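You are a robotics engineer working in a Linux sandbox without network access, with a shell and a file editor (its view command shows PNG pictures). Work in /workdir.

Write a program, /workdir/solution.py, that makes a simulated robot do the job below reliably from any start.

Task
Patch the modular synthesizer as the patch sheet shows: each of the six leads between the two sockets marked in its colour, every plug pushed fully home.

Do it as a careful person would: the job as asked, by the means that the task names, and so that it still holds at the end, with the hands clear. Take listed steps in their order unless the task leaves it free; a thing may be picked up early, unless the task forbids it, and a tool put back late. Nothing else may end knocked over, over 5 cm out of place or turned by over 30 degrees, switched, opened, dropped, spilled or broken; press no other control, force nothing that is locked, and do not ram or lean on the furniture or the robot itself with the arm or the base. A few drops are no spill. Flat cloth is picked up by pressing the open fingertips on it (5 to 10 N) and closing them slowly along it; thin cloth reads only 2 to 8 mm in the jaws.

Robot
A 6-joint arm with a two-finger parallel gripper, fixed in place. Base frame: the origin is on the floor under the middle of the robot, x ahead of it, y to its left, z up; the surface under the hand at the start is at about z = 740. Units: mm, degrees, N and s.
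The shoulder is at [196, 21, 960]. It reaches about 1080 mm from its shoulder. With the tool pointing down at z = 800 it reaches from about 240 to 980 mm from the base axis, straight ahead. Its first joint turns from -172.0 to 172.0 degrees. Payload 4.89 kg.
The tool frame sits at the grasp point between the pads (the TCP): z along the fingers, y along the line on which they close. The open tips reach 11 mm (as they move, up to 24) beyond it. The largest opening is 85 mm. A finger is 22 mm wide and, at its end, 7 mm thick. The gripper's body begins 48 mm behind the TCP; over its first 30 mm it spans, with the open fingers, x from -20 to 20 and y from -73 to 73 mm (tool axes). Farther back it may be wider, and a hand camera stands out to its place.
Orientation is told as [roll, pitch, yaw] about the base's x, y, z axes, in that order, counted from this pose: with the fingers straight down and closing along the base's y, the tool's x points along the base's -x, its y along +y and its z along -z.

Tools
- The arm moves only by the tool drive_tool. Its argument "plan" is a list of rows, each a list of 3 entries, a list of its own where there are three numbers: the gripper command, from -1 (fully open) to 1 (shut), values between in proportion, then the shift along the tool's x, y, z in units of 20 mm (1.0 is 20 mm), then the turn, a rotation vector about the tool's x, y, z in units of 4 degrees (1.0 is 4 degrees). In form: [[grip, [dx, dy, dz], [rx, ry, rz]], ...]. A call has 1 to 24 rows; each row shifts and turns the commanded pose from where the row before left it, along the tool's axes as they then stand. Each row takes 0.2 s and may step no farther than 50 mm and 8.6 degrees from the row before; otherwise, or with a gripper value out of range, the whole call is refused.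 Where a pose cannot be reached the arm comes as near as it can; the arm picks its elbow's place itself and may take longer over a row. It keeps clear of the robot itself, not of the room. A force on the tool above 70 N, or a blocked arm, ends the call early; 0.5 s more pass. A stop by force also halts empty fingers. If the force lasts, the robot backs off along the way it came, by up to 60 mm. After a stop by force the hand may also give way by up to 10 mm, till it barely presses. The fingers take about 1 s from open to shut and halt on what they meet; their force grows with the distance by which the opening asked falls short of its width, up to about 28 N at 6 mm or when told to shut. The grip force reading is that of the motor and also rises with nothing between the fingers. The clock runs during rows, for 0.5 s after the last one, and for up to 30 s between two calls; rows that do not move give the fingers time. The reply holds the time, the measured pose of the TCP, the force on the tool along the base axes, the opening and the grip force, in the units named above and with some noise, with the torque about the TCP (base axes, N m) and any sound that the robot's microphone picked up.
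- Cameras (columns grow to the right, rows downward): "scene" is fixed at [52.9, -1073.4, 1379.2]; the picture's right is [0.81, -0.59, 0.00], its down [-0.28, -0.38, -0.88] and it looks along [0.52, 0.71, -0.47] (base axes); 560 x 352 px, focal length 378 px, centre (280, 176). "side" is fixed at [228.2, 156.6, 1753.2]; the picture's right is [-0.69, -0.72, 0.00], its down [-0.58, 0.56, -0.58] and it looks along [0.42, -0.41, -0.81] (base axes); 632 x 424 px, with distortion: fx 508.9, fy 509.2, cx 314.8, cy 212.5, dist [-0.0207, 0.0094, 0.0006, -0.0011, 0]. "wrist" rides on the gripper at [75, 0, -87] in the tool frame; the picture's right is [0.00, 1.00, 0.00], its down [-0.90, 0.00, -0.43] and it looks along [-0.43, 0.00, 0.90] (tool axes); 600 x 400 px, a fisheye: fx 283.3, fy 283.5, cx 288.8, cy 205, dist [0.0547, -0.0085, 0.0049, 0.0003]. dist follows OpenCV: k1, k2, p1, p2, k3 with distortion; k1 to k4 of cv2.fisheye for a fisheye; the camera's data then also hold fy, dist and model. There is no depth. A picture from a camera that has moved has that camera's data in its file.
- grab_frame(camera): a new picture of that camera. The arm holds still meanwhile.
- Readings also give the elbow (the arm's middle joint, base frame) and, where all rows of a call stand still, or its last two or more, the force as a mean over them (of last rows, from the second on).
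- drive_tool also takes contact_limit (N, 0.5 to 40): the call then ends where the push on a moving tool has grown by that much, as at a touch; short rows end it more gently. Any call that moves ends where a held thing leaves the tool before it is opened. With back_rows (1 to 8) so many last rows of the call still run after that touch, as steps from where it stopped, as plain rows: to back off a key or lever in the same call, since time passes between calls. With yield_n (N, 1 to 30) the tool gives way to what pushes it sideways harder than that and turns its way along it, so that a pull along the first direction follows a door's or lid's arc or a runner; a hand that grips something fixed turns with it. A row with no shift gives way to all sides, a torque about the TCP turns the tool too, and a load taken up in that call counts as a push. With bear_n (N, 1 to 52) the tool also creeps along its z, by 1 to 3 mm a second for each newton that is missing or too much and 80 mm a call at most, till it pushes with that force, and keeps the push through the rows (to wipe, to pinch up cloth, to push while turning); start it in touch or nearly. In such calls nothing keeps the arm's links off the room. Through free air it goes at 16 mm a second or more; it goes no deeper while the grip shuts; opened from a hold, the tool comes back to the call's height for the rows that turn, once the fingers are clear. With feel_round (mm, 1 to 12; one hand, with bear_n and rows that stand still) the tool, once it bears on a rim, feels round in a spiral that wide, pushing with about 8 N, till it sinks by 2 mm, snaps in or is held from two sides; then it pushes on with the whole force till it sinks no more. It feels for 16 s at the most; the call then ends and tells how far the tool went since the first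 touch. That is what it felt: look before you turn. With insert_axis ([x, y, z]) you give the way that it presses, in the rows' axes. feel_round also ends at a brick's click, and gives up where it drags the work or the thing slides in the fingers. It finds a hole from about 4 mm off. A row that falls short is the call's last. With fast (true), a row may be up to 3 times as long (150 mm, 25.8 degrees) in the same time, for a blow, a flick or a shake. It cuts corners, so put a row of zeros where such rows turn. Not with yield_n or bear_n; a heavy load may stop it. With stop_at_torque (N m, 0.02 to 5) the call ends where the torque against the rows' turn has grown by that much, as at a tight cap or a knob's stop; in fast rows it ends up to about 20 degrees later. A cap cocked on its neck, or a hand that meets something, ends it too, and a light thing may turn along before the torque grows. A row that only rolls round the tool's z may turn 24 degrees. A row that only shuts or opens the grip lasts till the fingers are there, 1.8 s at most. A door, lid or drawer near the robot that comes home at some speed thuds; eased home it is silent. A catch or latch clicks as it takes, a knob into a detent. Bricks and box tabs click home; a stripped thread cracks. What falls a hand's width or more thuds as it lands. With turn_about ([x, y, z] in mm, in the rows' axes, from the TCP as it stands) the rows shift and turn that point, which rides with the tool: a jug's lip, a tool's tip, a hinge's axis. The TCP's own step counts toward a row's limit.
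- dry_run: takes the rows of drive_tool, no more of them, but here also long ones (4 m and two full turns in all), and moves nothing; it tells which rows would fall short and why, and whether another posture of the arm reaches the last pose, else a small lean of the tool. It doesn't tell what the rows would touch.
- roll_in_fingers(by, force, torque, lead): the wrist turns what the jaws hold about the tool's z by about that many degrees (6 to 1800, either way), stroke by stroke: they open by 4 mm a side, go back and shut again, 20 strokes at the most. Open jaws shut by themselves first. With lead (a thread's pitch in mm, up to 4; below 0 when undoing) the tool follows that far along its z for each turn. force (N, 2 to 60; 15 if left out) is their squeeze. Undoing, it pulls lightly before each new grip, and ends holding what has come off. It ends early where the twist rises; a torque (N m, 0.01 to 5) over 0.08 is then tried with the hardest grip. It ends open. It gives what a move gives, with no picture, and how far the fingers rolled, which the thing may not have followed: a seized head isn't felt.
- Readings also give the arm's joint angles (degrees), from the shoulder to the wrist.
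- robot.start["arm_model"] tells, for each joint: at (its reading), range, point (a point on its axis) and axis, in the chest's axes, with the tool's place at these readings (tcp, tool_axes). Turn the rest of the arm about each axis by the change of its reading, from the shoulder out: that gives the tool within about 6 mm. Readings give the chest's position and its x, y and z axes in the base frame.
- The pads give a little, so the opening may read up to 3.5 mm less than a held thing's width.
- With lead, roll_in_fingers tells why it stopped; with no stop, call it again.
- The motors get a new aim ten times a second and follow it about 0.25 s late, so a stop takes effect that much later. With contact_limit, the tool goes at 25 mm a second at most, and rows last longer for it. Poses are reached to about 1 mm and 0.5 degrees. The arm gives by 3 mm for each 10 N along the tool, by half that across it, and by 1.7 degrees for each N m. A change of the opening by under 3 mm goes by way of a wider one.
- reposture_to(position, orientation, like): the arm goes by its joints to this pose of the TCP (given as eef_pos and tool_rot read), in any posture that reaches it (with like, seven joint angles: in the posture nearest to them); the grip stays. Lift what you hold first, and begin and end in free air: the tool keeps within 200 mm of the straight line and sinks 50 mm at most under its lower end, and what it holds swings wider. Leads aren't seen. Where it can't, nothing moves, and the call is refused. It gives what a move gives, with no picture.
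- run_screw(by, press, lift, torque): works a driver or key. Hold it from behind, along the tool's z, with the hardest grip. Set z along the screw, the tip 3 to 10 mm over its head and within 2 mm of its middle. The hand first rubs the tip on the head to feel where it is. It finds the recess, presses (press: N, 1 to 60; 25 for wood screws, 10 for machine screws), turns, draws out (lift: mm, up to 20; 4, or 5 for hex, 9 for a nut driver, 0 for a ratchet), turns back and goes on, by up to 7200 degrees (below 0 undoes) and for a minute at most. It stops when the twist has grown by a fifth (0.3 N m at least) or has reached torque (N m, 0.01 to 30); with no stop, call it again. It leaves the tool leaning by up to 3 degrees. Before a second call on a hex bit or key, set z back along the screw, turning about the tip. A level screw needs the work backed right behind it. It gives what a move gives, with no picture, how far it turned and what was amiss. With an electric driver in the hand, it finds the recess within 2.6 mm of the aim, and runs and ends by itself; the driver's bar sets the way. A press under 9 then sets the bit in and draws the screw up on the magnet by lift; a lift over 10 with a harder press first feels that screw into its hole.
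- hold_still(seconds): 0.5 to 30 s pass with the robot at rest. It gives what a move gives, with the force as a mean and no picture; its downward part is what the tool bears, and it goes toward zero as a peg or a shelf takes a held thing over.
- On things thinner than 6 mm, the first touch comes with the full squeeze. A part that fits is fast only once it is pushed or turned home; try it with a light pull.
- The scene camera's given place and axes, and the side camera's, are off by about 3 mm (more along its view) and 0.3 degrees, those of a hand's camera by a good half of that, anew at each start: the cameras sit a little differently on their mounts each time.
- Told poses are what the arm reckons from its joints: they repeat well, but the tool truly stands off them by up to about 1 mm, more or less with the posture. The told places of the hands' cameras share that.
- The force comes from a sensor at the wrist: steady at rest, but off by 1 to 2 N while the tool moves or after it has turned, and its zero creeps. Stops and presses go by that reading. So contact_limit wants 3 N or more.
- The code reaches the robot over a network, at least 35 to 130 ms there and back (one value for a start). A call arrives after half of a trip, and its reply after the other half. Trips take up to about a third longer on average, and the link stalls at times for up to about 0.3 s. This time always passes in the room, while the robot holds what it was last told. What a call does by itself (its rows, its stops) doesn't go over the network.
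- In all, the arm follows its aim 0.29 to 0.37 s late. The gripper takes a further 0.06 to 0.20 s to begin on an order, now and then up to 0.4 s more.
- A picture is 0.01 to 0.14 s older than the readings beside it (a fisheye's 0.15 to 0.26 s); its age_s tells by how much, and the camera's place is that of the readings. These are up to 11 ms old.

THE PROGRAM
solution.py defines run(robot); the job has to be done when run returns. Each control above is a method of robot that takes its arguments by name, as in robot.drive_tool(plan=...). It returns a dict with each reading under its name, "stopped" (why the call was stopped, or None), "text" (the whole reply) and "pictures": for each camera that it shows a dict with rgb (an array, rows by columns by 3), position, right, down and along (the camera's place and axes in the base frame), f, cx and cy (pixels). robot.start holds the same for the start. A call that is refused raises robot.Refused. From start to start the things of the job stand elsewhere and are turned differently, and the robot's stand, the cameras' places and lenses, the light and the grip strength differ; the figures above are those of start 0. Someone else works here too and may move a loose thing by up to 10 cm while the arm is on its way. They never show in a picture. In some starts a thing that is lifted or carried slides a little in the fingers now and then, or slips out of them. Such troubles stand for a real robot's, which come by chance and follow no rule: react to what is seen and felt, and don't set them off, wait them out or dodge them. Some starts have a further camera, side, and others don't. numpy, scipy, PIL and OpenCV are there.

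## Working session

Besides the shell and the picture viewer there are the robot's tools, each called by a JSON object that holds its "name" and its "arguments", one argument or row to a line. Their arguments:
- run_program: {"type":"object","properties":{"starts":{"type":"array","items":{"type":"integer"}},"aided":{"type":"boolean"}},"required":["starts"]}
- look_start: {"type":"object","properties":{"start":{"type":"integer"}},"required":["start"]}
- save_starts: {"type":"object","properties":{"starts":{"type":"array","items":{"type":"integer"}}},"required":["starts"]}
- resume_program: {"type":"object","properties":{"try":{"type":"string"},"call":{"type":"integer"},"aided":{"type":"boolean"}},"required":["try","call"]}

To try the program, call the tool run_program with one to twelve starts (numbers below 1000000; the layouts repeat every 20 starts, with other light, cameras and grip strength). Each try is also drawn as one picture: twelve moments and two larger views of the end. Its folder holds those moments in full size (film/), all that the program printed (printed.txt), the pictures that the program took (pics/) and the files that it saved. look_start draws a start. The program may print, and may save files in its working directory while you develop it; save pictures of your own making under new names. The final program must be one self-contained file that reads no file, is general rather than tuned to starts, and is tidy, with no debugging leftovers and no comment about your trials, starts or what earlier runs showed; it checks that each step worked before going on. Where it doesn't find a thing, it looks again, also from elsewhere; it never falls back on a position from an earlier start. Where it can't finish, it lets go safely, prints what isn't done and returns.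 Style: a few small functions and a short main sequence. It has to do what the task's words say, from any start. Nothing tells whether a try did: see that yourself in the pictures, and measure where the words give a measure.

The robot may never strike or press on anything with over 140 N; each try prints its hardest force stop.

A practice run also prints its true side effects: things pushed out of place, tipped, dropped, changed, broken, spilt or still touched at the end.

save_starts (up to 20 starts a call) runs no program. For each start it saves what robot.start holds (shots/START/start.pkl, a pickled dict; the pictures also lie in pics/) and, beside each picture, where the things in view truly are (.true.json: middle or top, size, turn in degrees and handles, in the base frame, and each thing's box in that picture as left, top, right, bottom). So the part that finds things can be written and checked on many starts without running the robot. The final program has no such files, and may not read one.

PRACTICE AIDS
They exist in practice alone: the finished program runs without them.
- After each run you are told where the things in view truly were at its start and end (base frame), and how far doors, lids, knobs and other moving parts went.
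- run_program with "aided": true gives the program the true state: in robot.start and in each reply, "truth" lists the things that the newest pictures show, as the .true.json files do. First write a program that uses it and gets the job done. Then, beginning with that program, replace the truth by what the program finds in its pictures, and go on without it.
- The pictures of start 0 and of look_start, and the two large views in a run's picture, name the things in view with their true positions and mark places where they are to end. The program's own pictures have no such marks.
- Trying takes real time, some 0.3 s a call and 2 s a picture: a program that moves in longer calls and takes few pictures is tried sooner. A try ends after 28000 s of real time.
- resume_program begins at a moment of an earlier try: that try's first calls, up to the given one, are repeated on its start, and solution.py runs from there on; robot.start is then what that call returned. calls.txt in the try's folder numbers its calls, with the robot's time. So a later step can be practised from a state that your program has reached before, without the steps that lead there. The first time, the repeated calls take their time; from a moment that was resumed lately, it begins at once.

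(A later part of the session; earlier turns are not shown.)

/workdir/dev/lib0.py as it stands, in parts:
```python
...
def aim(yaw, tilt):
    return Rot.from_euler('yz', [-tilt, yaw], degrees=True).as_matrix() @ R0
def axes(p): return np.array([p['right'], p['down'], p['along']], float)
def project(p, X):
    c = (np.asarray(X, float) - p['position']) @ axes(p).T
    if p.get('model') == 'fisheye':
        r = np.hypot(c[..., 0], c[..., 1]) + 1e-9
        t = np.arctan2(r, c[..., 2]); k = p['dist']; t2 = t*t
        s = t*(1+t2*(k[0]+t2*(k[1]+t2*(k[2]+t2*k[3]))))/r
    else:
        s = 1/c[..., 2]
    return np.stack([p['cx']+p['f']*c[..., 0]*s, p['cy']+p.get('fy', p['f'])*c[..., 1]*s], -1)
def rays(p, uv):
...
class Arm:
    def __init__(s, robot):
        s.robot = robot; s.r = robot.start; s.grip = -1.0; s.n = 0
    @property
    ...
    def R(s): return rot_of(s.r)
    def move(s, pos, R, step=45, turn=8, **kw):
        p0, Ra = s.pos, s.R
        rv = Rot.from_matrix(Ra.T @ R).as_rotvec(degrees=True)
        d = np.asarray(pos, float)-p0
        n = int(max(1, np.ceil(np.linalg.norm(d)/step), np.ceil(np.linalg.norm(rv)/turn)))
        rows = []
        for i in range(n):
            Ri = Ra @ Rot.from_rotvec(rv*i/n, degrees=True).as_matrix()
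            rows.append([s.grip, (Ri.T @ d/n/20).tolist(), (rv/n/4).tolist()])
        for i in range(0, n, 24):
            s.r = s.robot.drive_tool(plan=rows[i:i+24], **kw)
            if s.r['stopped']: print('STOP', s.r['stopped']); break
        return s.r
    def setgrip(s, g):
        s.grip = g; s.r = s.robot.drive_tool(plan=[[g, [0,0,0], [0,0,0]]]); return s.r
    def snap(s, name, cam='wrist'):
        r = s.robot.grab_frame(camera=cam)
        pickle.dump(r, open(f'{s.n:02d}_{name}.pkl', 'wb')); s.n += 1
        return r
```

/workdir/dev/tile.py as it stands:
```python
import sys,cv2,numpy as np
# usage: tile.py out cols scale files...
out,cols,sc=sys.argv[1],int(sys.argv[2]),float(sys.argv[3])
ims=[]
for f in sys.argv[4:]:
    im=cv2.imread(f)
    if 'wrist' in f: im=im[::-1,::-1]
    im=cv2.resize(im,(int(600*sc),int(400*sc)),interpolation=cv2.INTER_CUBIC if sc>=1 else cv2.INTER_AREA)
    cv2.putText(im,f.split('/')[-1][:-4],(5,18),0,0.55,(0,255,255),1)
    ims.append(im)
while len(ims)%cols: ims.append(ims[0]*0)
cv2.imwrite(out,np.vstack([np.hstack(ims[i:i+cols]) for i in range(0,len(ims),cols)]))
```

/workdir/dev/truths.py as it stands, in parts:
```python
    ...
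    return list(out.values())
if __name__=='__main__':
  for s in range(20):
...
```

View /workdir/tmp/a.png

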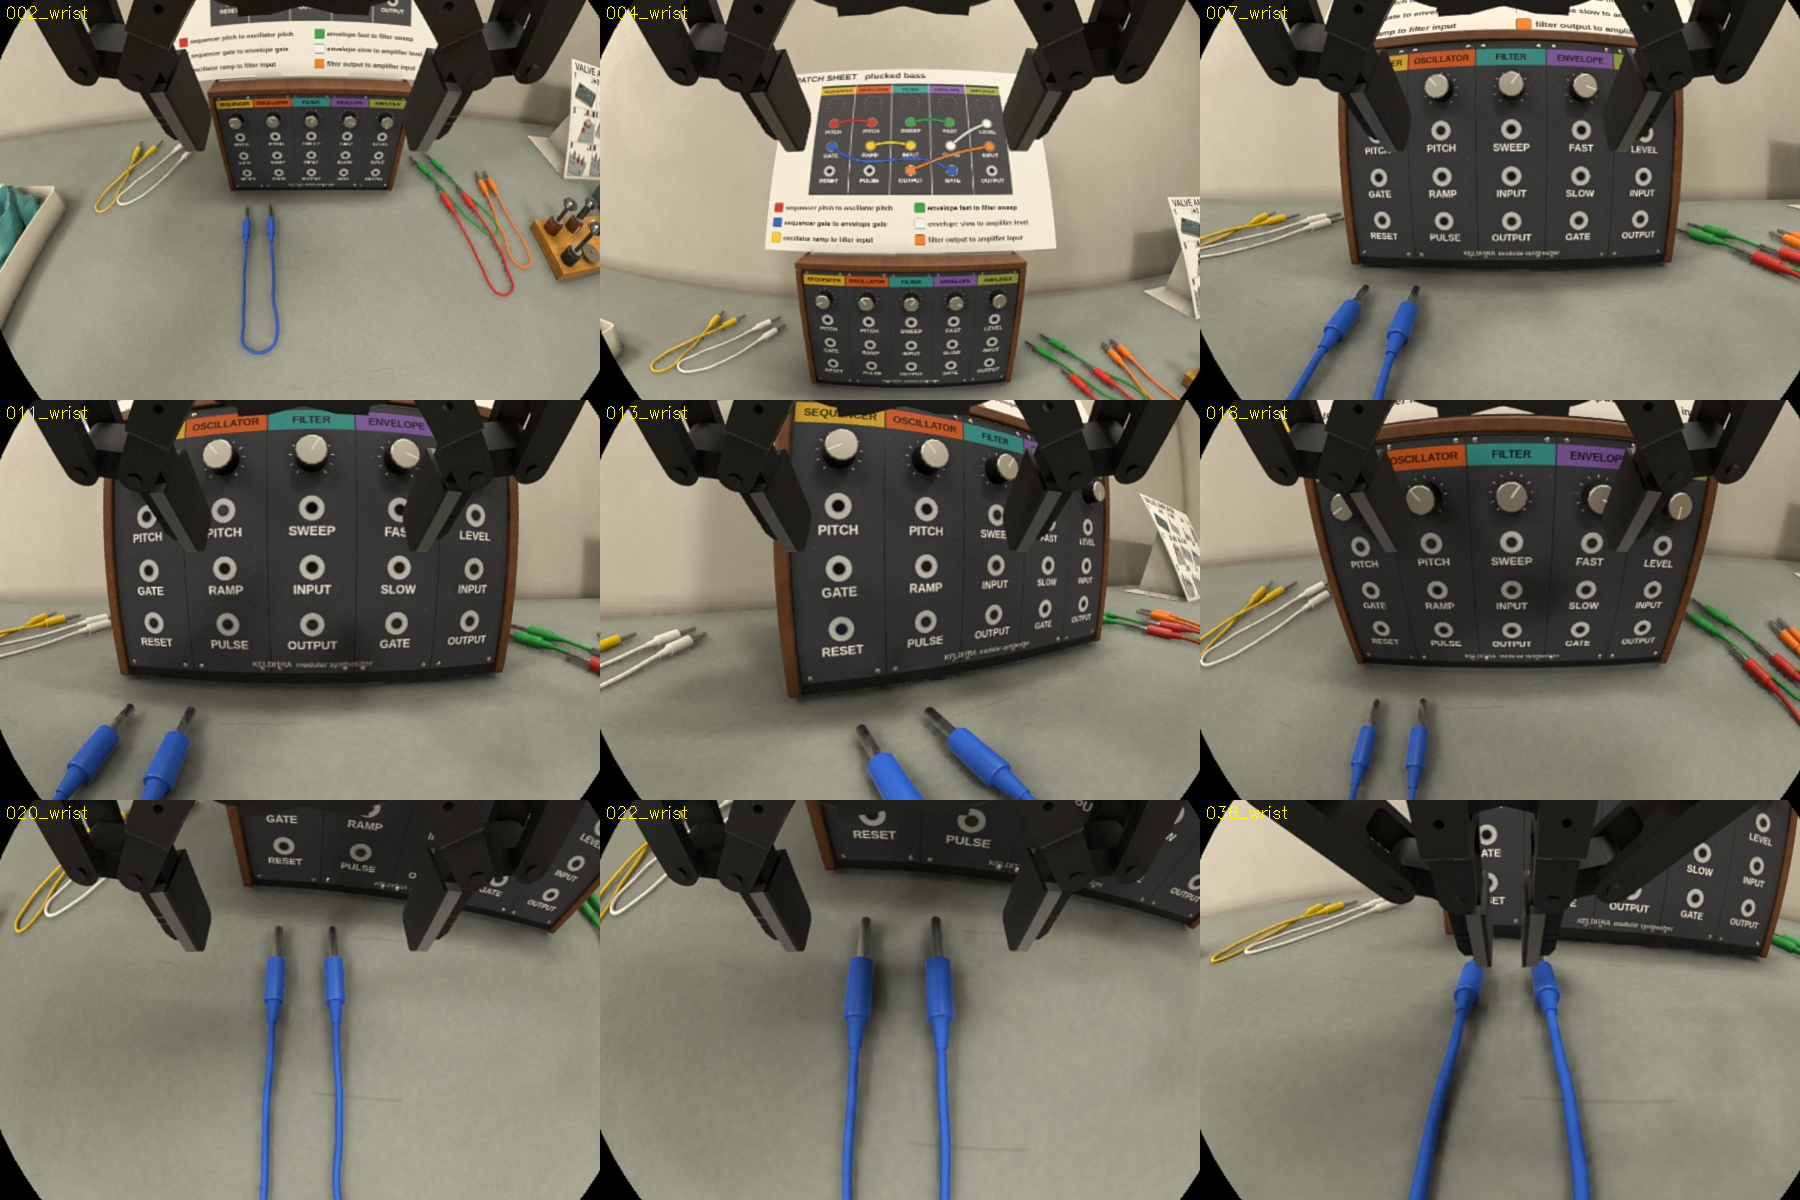

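```bash
cd /workdir; cat > dev/meas.py <<'E'
import sys,json; sys.path.insert(0,'dev')
from lib0 import *
from scipy.optimize import least_squares
def load(f):
    p=json.load(open(f+'.json')); p={k:(np.array(v) if isinstance(v,list) else v) for k,v in p.items()}
    p['rgb']=cv2.imread(f+'.png')[:,:,::-1].copy(); return p
def warp(p,o,u,v,w,h,s):
    g=o+np.arange(w)[None,:,None]*s*np.asarray(u)+np.arange(h)[:,None,None]*s*np.asarray(v)
    m=project(p,g).astype(np.float32)
    return cv2.remap(p['rgb'],m[...,0],m[...,1],cv2.INTER_CUBIC)
def tri(ps,uvs):
    A=np.zeros((3,3));b=np.zeros(3)
    for p,uv in zip(ps,uvs):
        d=rays(p,uv);M=np.eye(3)-np.outer(d,d);A+=M;b+=M@p['position']
    return np.linalg.solve(A,b)
if __name__=='__main__':
  P='runs/002_start6/pics/'
  ps={k:load(P+k+'_wrist') for k in ('002','004','007','011','013','015','018','020','022')}
  fl=lambda x,y:(599-x,399-y)
  print(tri([ps['011'],ps['013'],ps['018'],ps['007']],[fl(312,167),fl(996-600,166),fl(1511-1200,189),fl(311,174)]))
  print(tri([ps['011'],ps['013'],ps['018'],ps['007']],[fl(149,170),fl(839-600,169),fl(1373-1200,190),fl(179,176)]))
  print('knob',tri([ps['011'],ps['013'],ps['018'],ps['007']],[fl(311,50),fl(1007-600,66),fl(1511-1200,97),fl(310,83)]))
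  ims=[warp(ps[k],np.array([886,160,960.]),[0,-1,0],[0,0,-1],680,460,.5) for k in ('007','011','013','018')]
  cv2.imwrite('tmp/a.png',np.vstack([np.hstack(ims[:2]),np.hstack(ims[2:])])[:,:,::-1])
  d=np.array([np.cos(np.radians(7)),np.sin(np.radians(7)),0]);n=np.array([d[1],-d[0],0])
  ims=[]
  for k in ('020','022'):
    im=warp(ps[k],np.array([798,54,746.5])-60*d-15*n,d,n,1200,300,.1)
    for i in range(0,1200,100): cv2.line(im,(i,0),(i,30),(255,255,0)); cv2.putText(im,str(i//10-60),(i,45),0,.5,(255,255,0))
    ims.append(im)
  cv2.imwrite('tmp/b.png',np.vstack(ims)[:,:,::-1])
E
python3 dev/meas.py
```

```text
[872.97461656 -11.54585864 826.92273043]
[873.85865158 101.26557157 826.56034589]
knob [859.79153238 -11.17420124 897.63298958]
```

View /workdir/tmp/a.png

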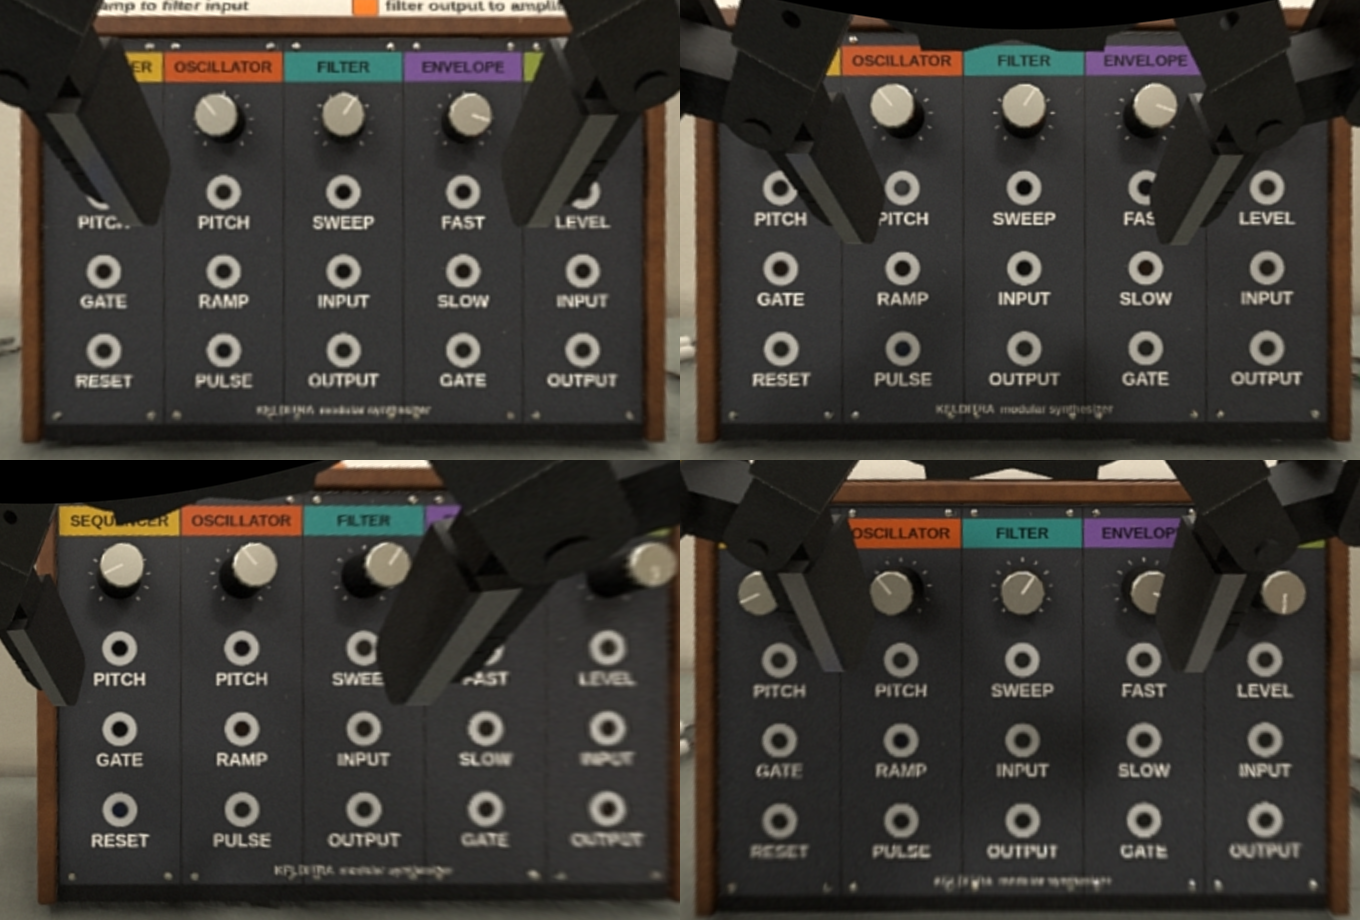

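View /workdir/tmp/b.png

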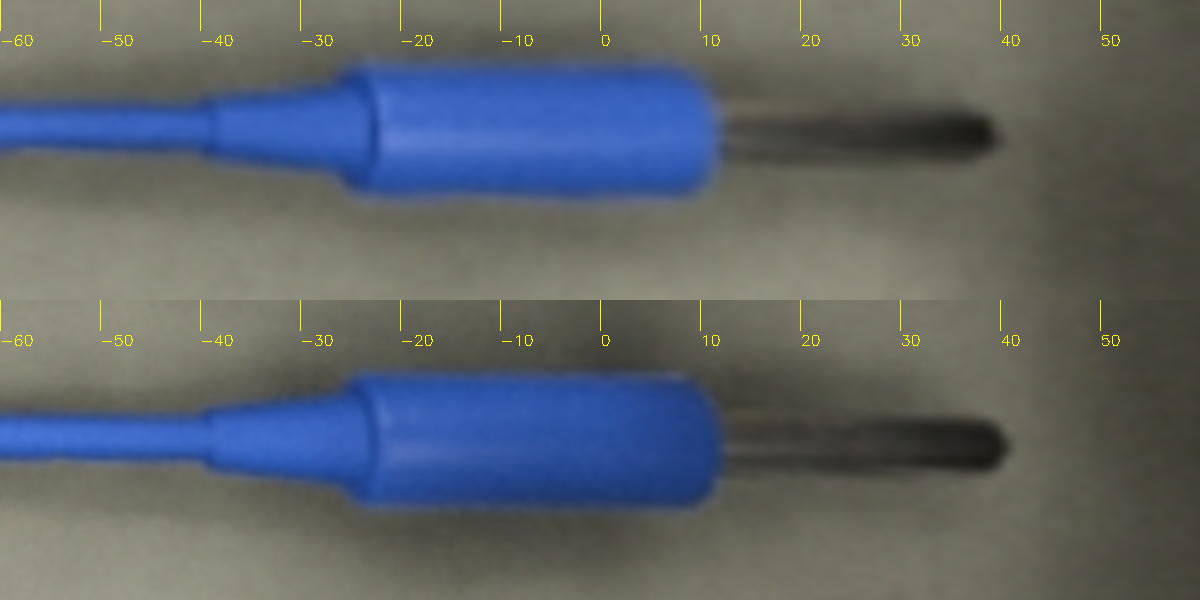

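```bash
cd /workdir; cat > dev/meas2.py <<'E'
from meas import *
P='runs/002_start6/pics/'
ps={k:load(P+k+'_wrist') for k in ('002','004','007','011','013','015','018','020','022','025')}
s=.25;N=60
yy,xx=np.mgrid[-40:41,-40:41]*s; rr=np.hypot(xx,yy)
T=cv2.GaussianBlur(((rr>3.7)&(rr<8)).astype(np.float32),(0,0),2)
obs=[]
for k,p in ps.items():
    for c in range(5):
        for r in range(3):
            X=np.array([873.5,-11.5-(c-2)*56,827-(r-1)*37.])
            im=warp(p,X+np.array([0,N*s,N*s]),[0,-1,0],[0,0,-1],2*N+1,2*N+1,s).mean(2).astype(np.float32)
            m=cv2.matchTemplate(im,T,cv2.TM_CCOEFF_NORMED)
            _,v,_,(i,j)=cv2.minMaxLoc(m)
            if v>.88 and 0<i<40 and 0<j<40:
                di=.5*(m[j,i-1]-m[j,i+1])/(m[j,i-1]-2*v+m[j,i+1]);dj=.5*(m[j-1,i]-m[j+1,i])/(m[j-1,i]-2*v+m[j+1,i])
                obs.append((k,c,r,project(p,X-np.array([0,i+di-20,j+dj-20])*s),v))
print(len(obs))
def res(x):
    out=[]
    for k,c,r,uv,v in obs:
        p=dict(ps[k]);A=axes(p)
        p['position']=p['position']+x[7:10]@A
        A=Rot.from_rotvec(x[10:13],degrees=True).as_matrix()@A
        p['right'],p['down'],p['along']=A
        u=np.array([np.sin(np.radians(x[3])),-np.cos(np.radians(x[3])),0])
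        X=x[:3]+u*(c-2)*x[4]-np.array([np.sin(np.radians(x[6])),0,1])*(r-1)*x[5]
        out+=list(project(p,X)-uv)
    return np.r_[out,x[7:10]/20,x[10:13]/2]
o=least_squares(res,[873,-11,827,0,56,37,0,0,0,0,0,0,0]);print(o.x.round(2),o.fun.std())
print(np.sqrt(np.diag(np.linalg.inv(o.jac.T@o.jac))).round(2)*o.fun.std())
for k in ps:
    e=np.array([o.fun[2*i:2*i+2] for i,b in enumerate(obs) if b[0]==k]); 
    if len(e): print(k,len(e),e.mean(0).round(2),e.std(0).round(2))
E
cd /workdir; PYTHONPATH=dev python3 dev/meas2.py
```

```text
Traceback (most recent call last):
  File "/workdir/dev/meas2.py", line 1, in <module>
    from meas import *
  File "/workdir/dev/meas.py", line 2, in <module>
    from lib0 import *
  File "/workdir/dev/lib0.py", line 1, in <module>
    import numpy as np, cv2, pickle, time
ModuleNotFoundError: No module named 'cv2'
```

```bash
cd /workdir; echo $PYTHONPATH; python3 dev/meas2.py
```

```text
111
[ 8.7428e+02 -1.1810e+01  8.2583e+02  1.0000e-01  5.6150e+01  3.7110e+01
  1.4000e-01 -3.5000e-01  6.4000e-01  3.2400e+00 -3.1000e-01 -3.0000e-02
 -7.0000e-02] 0.45579927365310074
[0.1276238  0.46035727 0.33729146 0.06836989 0.03646394 0.05469591
 0.15952975 0.48314723 0.34184946 0.16408774 0.02734796 0.03646394
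 0.02278996]
002 15 [ 0.34 -0.07] [0.04 0.04]
004 15 [ 0.08 -0.24] [0.1  0.09]
007 13 [-0.09  1.01] [0.07 0.06]
011 13 [ 0.37 -0.74] [0.17 0.08]
013 14 [0.12 0.04] [0.1  0.13]
015 14 [0.04 0.28] [0.1  0.13]
018 15 [-0.59 -0.02] [0.32 0.21]
020 4 [-0.98  0.53] [0.08 0.34]
022 1 [ 0.66 -0.77] [0. 0.]
025 7 [ 0.1  -0.53] [0.24 0.64]
```

```bash
cd /workdir; python3 - <<'E'
s=open('dev/lib0.py').read()
s=s.replace("def move(s, pos, R, step=45, turn=8, **kw):","def move(s, pos, R, step=45, turn=8, rest=0, **kw):")
s=s.replace("        for i in range(0, n, 24):","        rows += [[s.grip,[0,0,0],[0,0,0]]]*rest\n        for i in range(0, len(rows), 24):")
s+='''    def show(s, tag):
        r = s.r; print(tag, r['t'], r['eef_pos'], r['tool_rot'], 'F', r['wrist_force'], 'T', r['wrist_torque'], r['opening'], r['finger_force'], r['stopped'])
def plugs(r, name):
    return [(t['centre'], t['yaw'], t['tilt']) for t in r['truth'] if t['name'] == name+' plug']
'''
open('dev/lib0.py','w').write(s)
E
cp dev/lib0.py solution.py; cat >> solution.py <<'E'
def run(robot):
    a = Arm(robot)
    t=time.time()
    T=35; st,ct=np.sin(np.radians(T)),np.cos(np.radians(T))
    a.grip=0.3
    a.move([600, -10, 1000], aim(0, 20))
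    d=np.array([np.cos(np.radians(7)),np.sin(np.radians(7)),0]); up=np.array([0,0,1.])
    shoulder=np.array([798,54,746.5])+8*d
    tcp=shoulder-d*(7+24*st+11*ct); tcp[2]=740+24*ct+11*st
    R=aim(7,T)
    a.move(tcp+up*25,R,rest=3); a.show('above'); a.snap('above')
    a.move(tcp-up*5,R,step=2,contact_limit=3); a.show('touch'); print(tcp, a.r['text'])
    a.r=robot.hold_still(seconds=0.5); a.show('still')
    p=a.pos+up*2
    a.move(p,R,rest=2); a.show('up')
    a.setgrip(1); a.show('grip'); r=a.snap('grip'); print(plugs(r,'blue'))
    off=a.R.T@(shoulder-a.pos); print(off)
    a.move(a.pos+up*40,R,step=20,rest=3); a.show('lift'); r=a.snap('lift'); print(plugs(r,'blue'))
    sock=np.array([874,-11.8-56,826.4-37]); R=aim(0,T); n=np.array([1.,0,0])
    home=sock-R@off
    a.move(home-38*n,R,step=20,rest=3); a.show('pre'); print(home-38*n); r=a.snap('pre'); print(plugs(r,'blue')); a.snap('s','scene')
    for k in (30,27,24,20,16,12,8,4,2,0,-2,-4,-6):
        a.move(home-k*n,R,step=2,rest=2); a.show(f'in {k}')
        if 'sound' in a.r['text'] or 'click' in a.r['text']: print(a.r['text'])
        if abs(a.r['wrist_force'][0])>25: break
    r=a.snap('in'); print(plugs(r,'blue')); a.snap('s','scene')
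    a.move(home,R,rest=2); a.show('relax')
    a.setgrip(0.3); a.show('open'); r=a.snap('open'); print(plugs(r,'blue'))
    a.move(a.pos-R[:,2]*60,R,rest=3); r=a.snap('back'); print(plugs(r,'blue'))
    a.grip=-1
    a.move([740,-30,930],aim(0,10),rest=3); r=a.snap('back'); print(plugs(r,'blue')); a.snap('s','scene')
    print(time.time()-t)
E
```

```text
(no output)
```

{"name": "run_program", "arguments": {
  "starts": [6],
  "aided": true
}}

```text
start 6: the program ran to its end; ended at 46 s after 36 calls; force stops 0; side effects: none; picture: runs/003_start6/film.png
truly, at the start (base frame, mm): red patch lead middle [730.0, -305.0, 744.0]; red plug middle [853.0, -264.0, 746.0], turned -80.0 degrees; red plug middle [854.0, -310.0, 747.0], turned -79.0 degrees; blue patch lead middle [671.0, 60.0, 743.0]; blue plug middle [793.0, 94.0, 746.0], turned -83.0 degrees; blue plug middle [798.0, 54.0, 746.0], turned -83.0 degrees; yellow patch lead middle [898.0, 406.0, 745.0]; yellow plug middle [1017.0, 412.0, 748.0], turned 99.0 degrees; yellow plug middle [1019.0, 369.0, 746.0], turned 71.0 degrees; green patch lead middle [839.0, -310.0, 743.0]; green plug middle [944.0, -241.0, 746.0], turned -65.0 degrees; green plug middle [961.0, -278.0, 746.0], turned -67.0 degrees; white patch lead middle [909.0, 334.0, 743.0]; white plug middle [1033.0, 291.0, 746.0], turned -118.0 degrees; white plug middle [1003.0, 262.0, 746.0], turned -111.0 degrees; orange patch lead middle [772.0, -376.0, 743.0]
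truly, at the end (base frame, mm): red patch lead middle [730.0, -305.0, 744.0]; red plug middle [853.0, -264.0, 746.0], turned -80.0 degrees; red plug middle [854.0, -310.0, 747.0], turned -79.0 degrees; blue patch lead middle [727.0, -34.0, 756.0]; blue plug middle [794.0, 96.0, 747.0], turned -44.0 degrees; blue plug middle [867.0, -68.0, 788.0], turned -90.0 degrees; yellow patch lead middle [898.0, 406.0, 745.0]; yellow plug middle [1017.0, 412.0, 748.0], turned 99.0 degrees; yellow plug middle [1019.0, 369.0, 746.0], turned 71.0 degrees; green patch lead middle [839.0, -310.0, 743.0]; green plug middle [944.0, -241.0, 746.0], turned -65.0 degrees; green plug middle [961.0, -278.0, 746.0], turned -67.0 degrees; white patch lead middle [909.0, 334.0, 743.0]; white plug middle [1033.0, 291.0, 746.0], turned -118.0 degrees; white plug middle [1003.0, 262.0, 746.0], turned -111.0 degrees; orange patch lead middle [772.0, -376.0, 743.0]
0.4] T [-0.03, -0.09, -0.03] 12.7 26.1 None
[([793.0, 94.0, 746.0], -83.0, 90), ([798.0, 53.0, 747.0], -84.0, 90)]
[-11.38357494   0.45812031  33.97421504]
lift 13.6 [776.3, 51.8, 808.1] [0.1, -35.0, 6.9] F [-0.4, 0.6, -1.2] T [-0.04, -0.12, -0.07] 12.7 25.4 None
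[([793.0, 95.0, 746.0], -83.0, 90), ([797.0, 54.0, 787.0], -84.0, 90)]
pre 16.5 [808.3, -68.4, 811.0] [-0.7, -35.0, 0.5] F [-0.7, 0.5, -0.2] T [-0.04, -0.07, -0.03] 12.7 26.1 None
[807.18831213 -68.25812031 810.70069736]
[([794.0, 96.0, 747.0], -53.0, 90), ([829.0, -69.0, 790.0], -91.0, 90)]
in 30 18.6 [815.2, -68.2, 810.9] [0.2, -34.9, 0.0] F [-1.7, 0.1, -0.1] T [0.0, -0.2, 0.0] 12.7 25.0 None
in 27 20.2 [818.3, -68.5, 810.8] [0.2, -34.9, 0.0] F [-0.8, 0.3, 0.0] T [-0.01, -0.07, -0.01] 12.7 26.1 None
in 24 21.7 [821.2, -67.9, 810.2] [-0.1, -35.2, 0.2] F [-0.6, 0.8, -1.6] T [-0.04, -0.02, -0.03] 12.7 25.6 None
in 20 23.5 [825.0, -67.7, 810.8] [-0.1, -35.2, -0.2] F [-1.1, 1.2, -0.9] T [0.05, -0.03, 0.09] 12.7 25.2 None
in 16 25.2 [828.0, -68.5, 811.0] [0.2, -34.8, 0.0] F [-5.9, 2.4, -0.6] T [0.05, -0.03, 0.11] 12.7 25.5 None
in 12 27.0 [833.6, -68.4, 810.7] [0.1, -34.8, -0.1] F [-5.8, 1.5, -0.2] T [-0.02, -0.05, 0.03] 12.7 25.7 None
in 8 28.6 [835.5, -68.4, 810.4] [-0.2, -34.7, 0.1] F [-10.3, 1.3, -0.5] T [-0.07, 0.04, -0.01] 12.7 26.3 None
in 4 30.3 [841.2, -68.4, 810.3] [0.0, -34.7, 0.0] F [-10.2, 0.9, -3.1] T [-0.03, 0.22, 0.0] 12.7 25.3 None
in 2 31.9 [842.5, -68.2, 810.3] [-0.2, -35.0, 0.0] F [-11.1, -0.1, -2.6] T [0.01, 0.26, 0.02] 12.7 26.0 None
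in 0 33.4 [845.1, -68.5, 810.2] [0.6, -35.2, -0.5] F [-11.2, 1.1, -3.4] T [-0.03, 0.18, -0.01] 12.7 25.5 None
in -2 35.0 [846.6, -68.2, 810.4] [0.0, -35.0, -0.2] F [-13.8, -0.5, -5.3] T [-0.02, 0.1, -0.01] 12.7 25.7 None
in -4 36.6 [847.4, -68.1, 810.3] [-0.6, -34.7, 0.6] F [-18.5, -1.0, -3.8] T [0.0, 0.39, 0.0] 12.7 25.6 None
in -6 38.1 [851.7, -68.3, 811.0] [0.3, -34.8, 0.0] F [-18.9, 0.1, -2.8] T [-0.02, 0.37, -0.02] 12.7 26.0 None
[([794.0, 96.0, 747.0], -44.0, 90), ([867.0, -68.0, 788.0], -90.0, 89)]
relax 39.7 [851.2, -68.0, 811.1] [-0.4, -36.1, 0.3] F [-1.1, -1.6, -9.4] T [-0.07, -0.1, -0.06] 12.7 25.3 None
open 41.9 [851.2, -68.0, 811.2] [-0.4, -36.1, 0.3] F [-0.7, 0.3, 0.1] T [-0.03, -0.06, -0.03] 29.6 0.0 None
[([794.0, 96.0, 747.0], -44.0, 90), ([867.0, -68.0, 788.0], -90.0, 89)]
[([794.0, 96.0, 747.0], -44.0, 90), ([867.0, -68.0, 788.0], -90.0, 89)]
[([794.0, 96.0, 747.0], -44.0, 90), ([867.0, -68.0, 788.0], -90.0, 89)]
39.79383087158203
```

```bash
cd /workdir; head -24 runs/003_start6/printed.txt; P=runs/003_start6/pics; python3 dev/tile.py tmp/a.png 3 1 $(ls $P/*.png | grep -v 000_ | sed -n '1,2p;4,7p;9,11p')
```

```text
above 4.3 [776.5, 51.6, 790.8] [0.1, -35.0, 6.9] F [0.7, -0.2, 1.0] T [-0.03, 0.05, 0.01] 30.4 0.1 None
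STOP stopped in row 15: the force on the tool changed by as much as was asked; the commanded pose now lies on the row's line, as far along as the tool got
touch 8.0 [777.1, 51.1, 765.9] [0.1, -35.0, 6.9] F [-0.1, 0.4, 1.0] T [-0.02, -0.04, -0.01] 30.4 0.1 stopped in row 15: the force on the tool changed by as much as was asked; the commanded pose now lies on the row's line, as far along as the tool got
[776.38581182  51.3461114  765.96898986] t: 8.0
eef_pos: [777.1, 51.1, 765.9]
tool_rot: [0.1, -35.0, 6.9]
wrist_force: [-0.1, 0.4, 1.0]
wrist_torque: [-0.02, -0.04, -0.01]
opening: 30.4
finger_force: 0.1
joint angles: [-10.0, 45.6, 0.0, 107.4, 186.8, 80.3, -14.0]
elbow: [360.1, -46.0, 1258.0]
joints allow a turn about the tool's z of: [190.0, -160.0]
chest position: [0.1, -0.1, 960.0]
chest axes: [[1.0, 0.0, 0.0], [0.0, 1.0, 0.0], [0.0, 0.0, 1.0]]
stopped in row 15: the force on the tool changed by as much as was asked; the commanded pose now lies on the row's line, as far along as the tool got
still 9.1 [777.1, 51.1, 765.9] [0.1, -35.0, 6.9] F [-0.7, 0.7, 0.0] T [-0.06, -0.1, -0.04] 30.4 0.1 None
up 10.4 [777.4, 51.0, 767.8] [0.1, -35.0, 6.9] F [-0.5, 0.2, -0.6] T [-0.01, -0.1, -0.02] 30.4 0.0 None
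grip 11.8 [777.4, 51.0, 767.8] [0.1, -35.0, 6.9] F [-0.5, 0.3, -0.4] T [-0.03, -0.09, -0.03] 12.7 26.1 None
[([793.0, 94.0, 746.0], -83.0, 90), ([798.0, 53.0, 747.0], -84.0, 90)]
[-11.38357494   0.45812031  33.97421504]
lift 13.6 [776.3, 51.8, 808.1] [0.1, -35.0, 6.9] F [-0.4, 0.6, -1.2] T [-0.04, -0.12, -0.07] 12.7 25.4 None
[([793.0, 95.0, 746.0], -83.0, 90), ([797.0, 54.0, 787.0], -84.0, 90)]
pre 16.5 [808.3, -68.4, 811.0] [-0.7, -35.0, 0.5] F [-0.7, 0.5, -0.2] T [-0.04, -0.07, -0.03] 12.7 26.1 None
```

View /workdir/tmp/a.png

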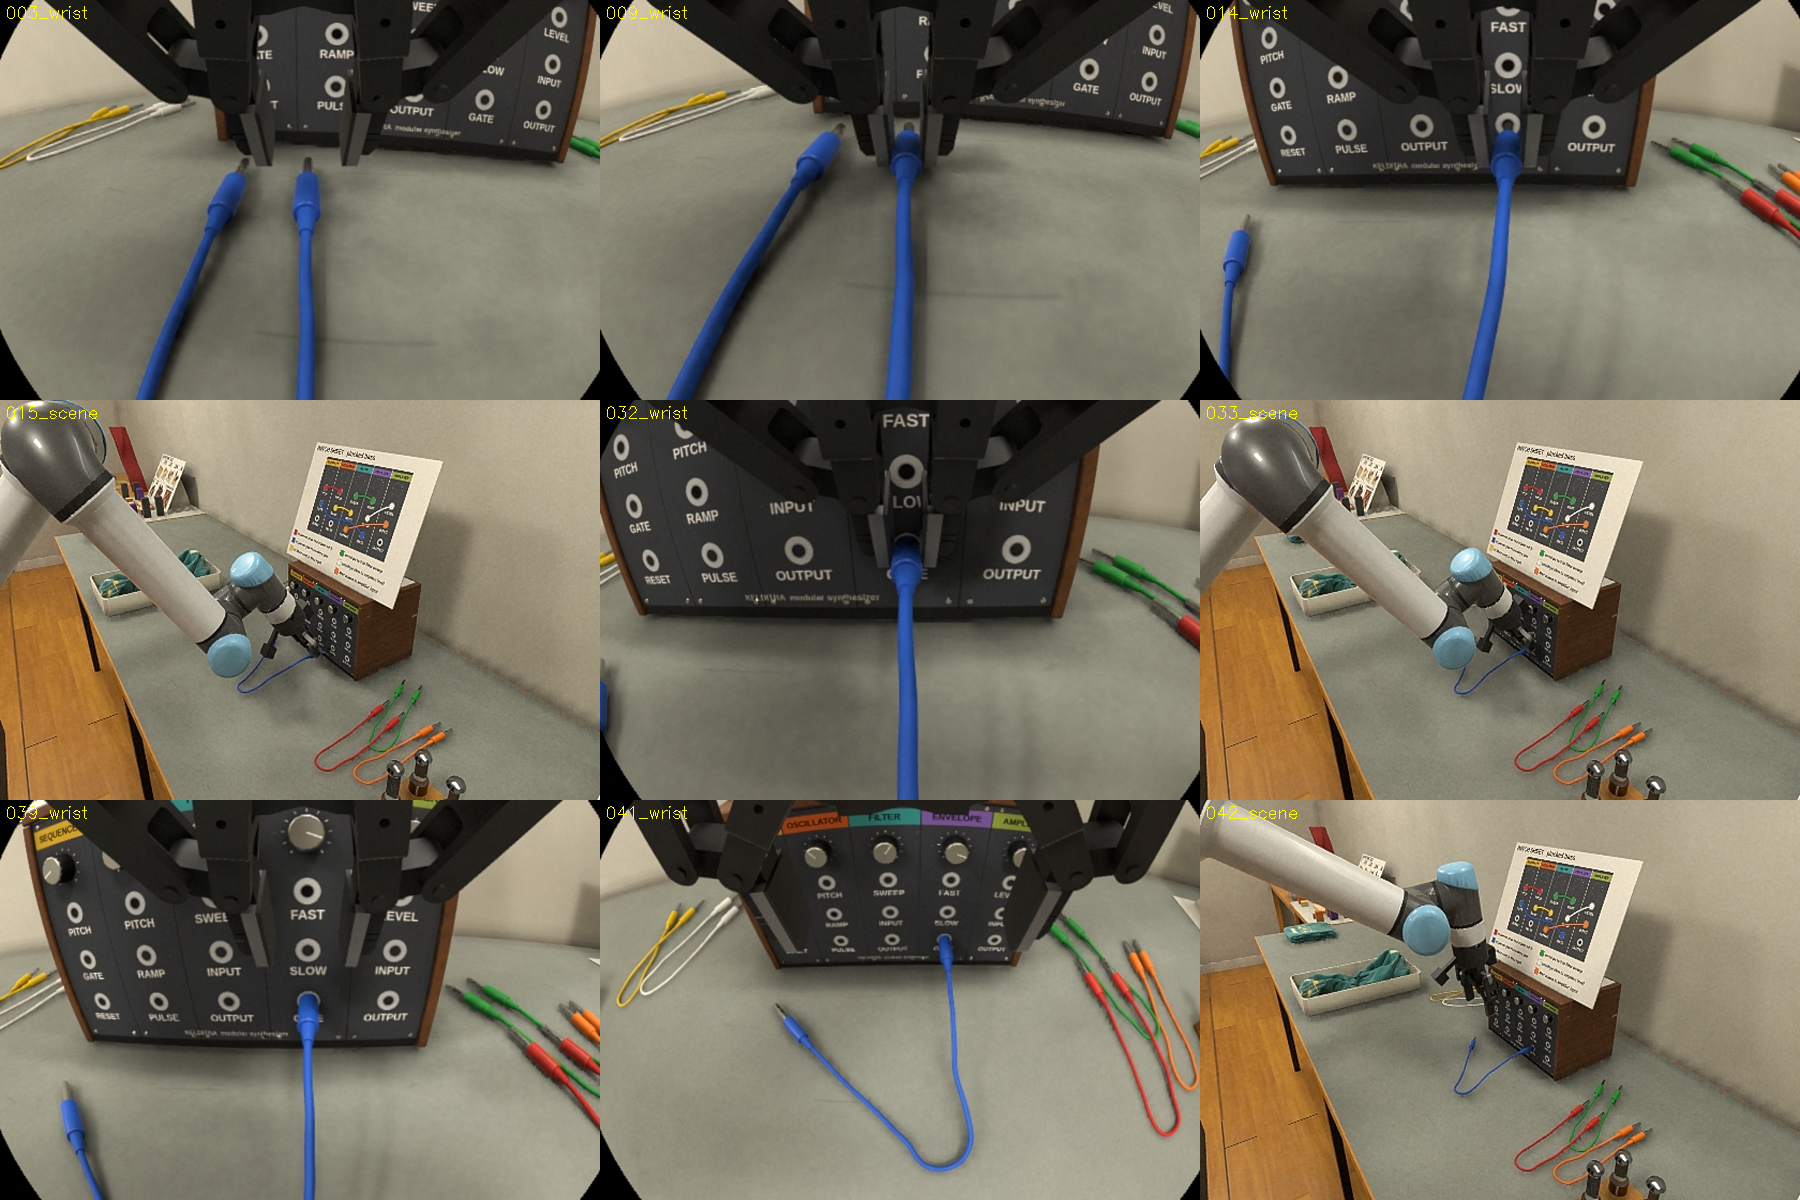

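```bash
cd /workdir; python3 - <<'E'
s=open('dev/lib0.py').read()
s=s.replace("s.grip = -1.0; s.n = 0","s.grip = -1.0; s.n = 0; s.cp, s.cR = s.pos, s.R")
s=s.replace("p0, Ra = s.pos, s.R","p0, Ra = s.cp, s.cR; s.cp, s.cR = np.array(pos,float), R")
s=s.replace("print('STOP', s.r['stopped']); break","print('STOP', s.r['stopped']); s.cp, s.cR = s.pos, s.R; break")
s=s.replace("r['finger_force'], r['stopped'])","r['finger_force'], r['stopped'], plugs(r,'blue'), r['text'].split('\\n')[12:])")
open('dev/lib0.py','w').write(s)
E
cp dev/lib0.py solution.py; cat >> solution.py <<'E'
def run(robot):
    a = Arm(robot)
    t=time.time()
    T=35; st,ct=np.sin(np.radians(T)),np.cos(np.radians(T))
    a.grip=0.4
    a.move([600, -10, 1000], aim(0, 20))
    d=np.array([np.cos(np.radians(7)),np.sin(np.radians(7)),0]); up=np.array([0,0,1.])
    shoulder=np.array([798,54,746.5])+8*d
    tcp=shoulder-d*(7+24*st+11*ct); tcp[2]=741+24*ct+11*st
    R=aim(7,T)
    a.move(tcp+up*70,R,rest=3); a.show('above'); a.snap('above')
    a.move(tcp+up*10,R); a.show('above')
    for k in (2,0,-1,-2,-3,-4,0):
        a.move(tcp+up*k,R,step=5,rest=2); a.show(f'down {k} {(tcp+up*k).round(1)}')
    a.setgrip(1); a.show('grip')
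    off=a.R.T@(shoulder-a.pos); print(off)
    a.move(a.pos+up*40,R,step=20,rest=3); a.show('lift'); r=a.snap('lift')
    sock=np.array([875,-11.8-56,825.4-37]); R=aim(0,T); n=np.array([1.,0,0])
    home=sock-R@off
    a.move(home-38*n,R,step=20,rest=3); a.show('pre'); print(home-38*n); r=a.snap('pre')
    for k in (30,26,22,18,14,10,6,4,2,0,-1,-2,-3,-4,-5,-6,-7,-8):
        a.move(home-k*n,R,step=2); a.show(f'in {k}')
        if abs(a.r['wrist_force'][0])>30: break
    a.move(a.cp-5*n,R,rest=2); a.show('relax')
    for k in (2,2,2,2,3,4,5,6,8,10):
        a.move(a.cp-k*n,R,step=3); a.show(f'out {k}')
    a.snap('out')
    a.move(a.cp+np.array([-40,-100,40]),R,step=20,rest=3); a.show('far'); a.snap('s','scene')
    a.move(a.cp+np.array([0,-60,0]),R,step=20,rest=3); a.show('far'); a.snap('s','scene')
    a.move(a.cp+np.array([0,-60,0]),R,step=20,rest=3); a.show('far'); a.snap('s','scene')
    a.move([730,-60,800],R,step=20,rest=3); a.show('far'); a.snap('s','scene')
    a.move([730,-60,768],R,step=20,rest=1); a.setgrip(0.4);a.move([680,-30,900],aim(0,0),rest=3); a.show('far'); a.snap('top'); a.snap('s','scene')
    print(time.time()-t)
E
```

```text
(no output)
```

{"name": "run_program", "arguments": {
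  "starts": [6],
  "aided": true
}}

```text
start 6: the program ran to its end; ended at 70 s after 59 calls; force stops 0; side effects: none; picture: runs/004_start6/film.png
truly, at the start (base frame, mm): red patch lead middle [730.0, -305.0, 744.0]; red plug middle [853.0, -264.0, 746.0], turned -80.0 degrees; red plug middle [854.0, -310.0, 747.0], turned -79.0 degrees; blue patch lead middle [671.0, 60.0, 743.0]; blue plug middle [793.0, 94.0, 746.0], turned -83.0 degrees; blue plug middle [798.0, 54.0, 746.0], turned -83.0 degrees; yellow patch lead middle [898.0, 406.0, 745.0]; yellow plug middle [1017.0, 412.0, 748.0], turned 99.0 degrees; yellow plug middle [1019.0, 369.0, 746.0], turned 71.0 degrees; green patch lead middle [839.0, -310.0, 743.0]; green plug middle [944.0, -241.0, 746.0], turned -65.0 degrees; green plug middle [961.0, -278.0, 746.0], turned -67.0 degrees; white patch lead middle [909.0, 334.0, 743.0]; white plug middle [1033.0, 291.0, 746.0], turned -118.0 degrees; white plug middle [1003.0, 262.0, 746.0], turned -111.0 degrees; orange patch lead middle [772.0, -376.0, 743.0]
truly, at the end (base frame, mm): red patch lead middle [730.0, -305.0, 744.0]; red plug middle [853.0, -264.0, 746.0], turned -80.0 degrees; red plug middle [854.0, -310.0, 747.0], turned -79.0 degrees; blue patch lead middle [627.0, -67.0, 744.0]; blue plug middle [750.0, -65.0, 747.0], turned -94.0 degrees; blue plug middle [748.0, -40.0, 747.0], turned -70.0 degrees; yellow patch lead middle [898.0, 406.0, 745.0]; yellow plug middle [1017.0, 412.0, 748.0], turned 99.0 degrees; yellow plug middle [1019.0, 369.0, 746.0], turned 71.0 degrees; green patch lead middle [839.0, -310.0, 743.0]; green plug middle [944.0, -241.0, 746.0], turned -65.0 degrees; green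 plug middle [961.0, -278.0, 746.0], turned -67.0 degrees; white patch lead middle [909.0, 334.0, 743.0]; white plug middle [1033.0, 291.0, 746.0], turned -118.0 degrees; white plug middle [1003.0, 262.0, 746.0], turned -111.0 degrees; orange patch lead middle [772.0, -376.0, 743.0]
, 0.1] F [10.3, -1.2, -1.3] T [-0.11, -0.17, -0.11] 12.7 25.9 None [([794.0, 95.0, 747.0], -42.0, 90), ([864.0, -68.0, 788.0], -90.0, 89)] []
out 3 46.7 [838.9, -67.7, 809.0] [-0.1, -35.5, 0.0] F [11.2, -1.9, 0.1] T [-0.16, -0.08, -0.16] 12.7 26.0 None [([794.0, 95.0, 747.0], -42.0, 90), ([861.0, -68.0, 788.0], -91.0, 89)] []
out 4 47.9 [832.9, -67.7, 809.1] [-0.1, -35.3, 0.0] F [4.5, -2.6, 1.1] T [0.0, -0.01, -0.08] 12.7 25.4 None [([794.0, 95.0, 747.0], -42.0, 90), ([855.0, -68.0, 788.0], -91.0, 89)] []
out 5 49.1 [827.9, -67.8, 809.2] [0.0, -35.2, 0.0] F [3.5, -1.0, 0.9] T [-0.07, -0.06, -0.1] 12.7 25.7 None [([794.0, 95.0, 747.0], -42.0, 90), ([850.0, -68.0, 788.0], -91.0, 89)] []
out 6 50.2 [821.3, -67.6, 809.5] [0.0, -35.0, 0.0] F [0.6, -0.5, 0.7] T [-0.01, 0.0, -0.02] 12.7 25.8 None [([794.0, 95.0, 747.0], -42.0, 90), ([843.0, -68.0, 788.0], -91.0, 89)] ['heard: pop']
out 8 51.6 [813.4, -67.6, 808.9] [0.1, -35.0, 0.0] F [1.0, 0.5, 1.4] T [-0.08, 0.13, -0.04] 12.7 25.6 None [([794.0, 95.0, 747.0], -42.0, 90), ([835.0, -68.0, 788.0], -90.0, 89)] []
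out 10 53.1 [803.0, -67.2, 808.8] [0.1, -35.0, 0.1] F [0.6, 0.6, 1.0] T [-0.1, 0.05, -0.06] 12.7 26.3 None [([794.0, 94.0, 747.0], -45.0, 90), ([825.0, -67.0, 788.0], -90.0, 89)] []
far 55.8 [763.2, -167.7, 849.2] [0.1, -35.0, 0.0] F [0.7, -0.4, 0.7] T [0.01, 0.04, 0.02] 12.7 25.9 None [([763.0, 44.0, 747.0], -42.0, 90), ([785.0, -168.0, 828.0], -90.0, 89)] ['chest axes: [[1.0, 0.0, 0.0], [0.0, 1.0, 0.0], [0.0, 0.0, 1.0]]']
far 57.8 [763.0, -227.7, 848.8] [0.0, -35.0, 0.0] F [0.8, 0.4, 0.8] T [-0.08, 0.07, -0.05] 12.7 25.4 None [([743.0, -18.0, 747.0], -35.0, 90), ([785.0, -228.0, 828.0], -90.0, 89)] ['chest axes: [[1.0, 0.0, 0.0], [0.0, 1.0, 0.0], [0.0, 0.0, 1.0]]']
far 59.8 [763.2, -287.5, 848.8] [0.0, -35.0, 0.0] F [1.0, 0.3, 0.5] T [-0.06, 0.08, -0.04] 12.7 26.1 None [([731.0, -64.0, 747.0], -30.0, 90), ([785.0, -288.0, 828.0], -90.0, 89)] ['chest axes: [[1.0, 0.0, 0.0], [0.0, 1.0, 0.0], [0.0, 0.0, 1.0]]']
far 63.7 [729.8, -59.6, 800.8] [0.1, -35.0, 0.1] F [0.9, -0.7, 1.1] T [0.05, 0.1, 0.05] 12.7 25.8 None [([750.0, -62.0, 747.0], -93.0, 90), ([752.0, -60.0, 780.0], -90.0, 89)] ['chest axes: [[1.0, 0.0, 0.0], [0.0, 1.0, 0.0], [0.0, 0.0, 1.0]]']
far 69.8 [679.9, -29.6, 901.3] [-0.1, -0.1, 0.2] F [0.0, -0.2, 0.2] T [0.0, 0.0, -0.01] 25.5 0.1 None [([750.0, -65.0, 747.0], -94.0, 90), ([748.0, -40.0, 747.0], -70.0, 86)] ['chest axes: [[1.0, 0.0, 0.0], [0.0, 1.0, 0.0], [0.0, 0.0, 1.0]]']
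59.186479330062866
```

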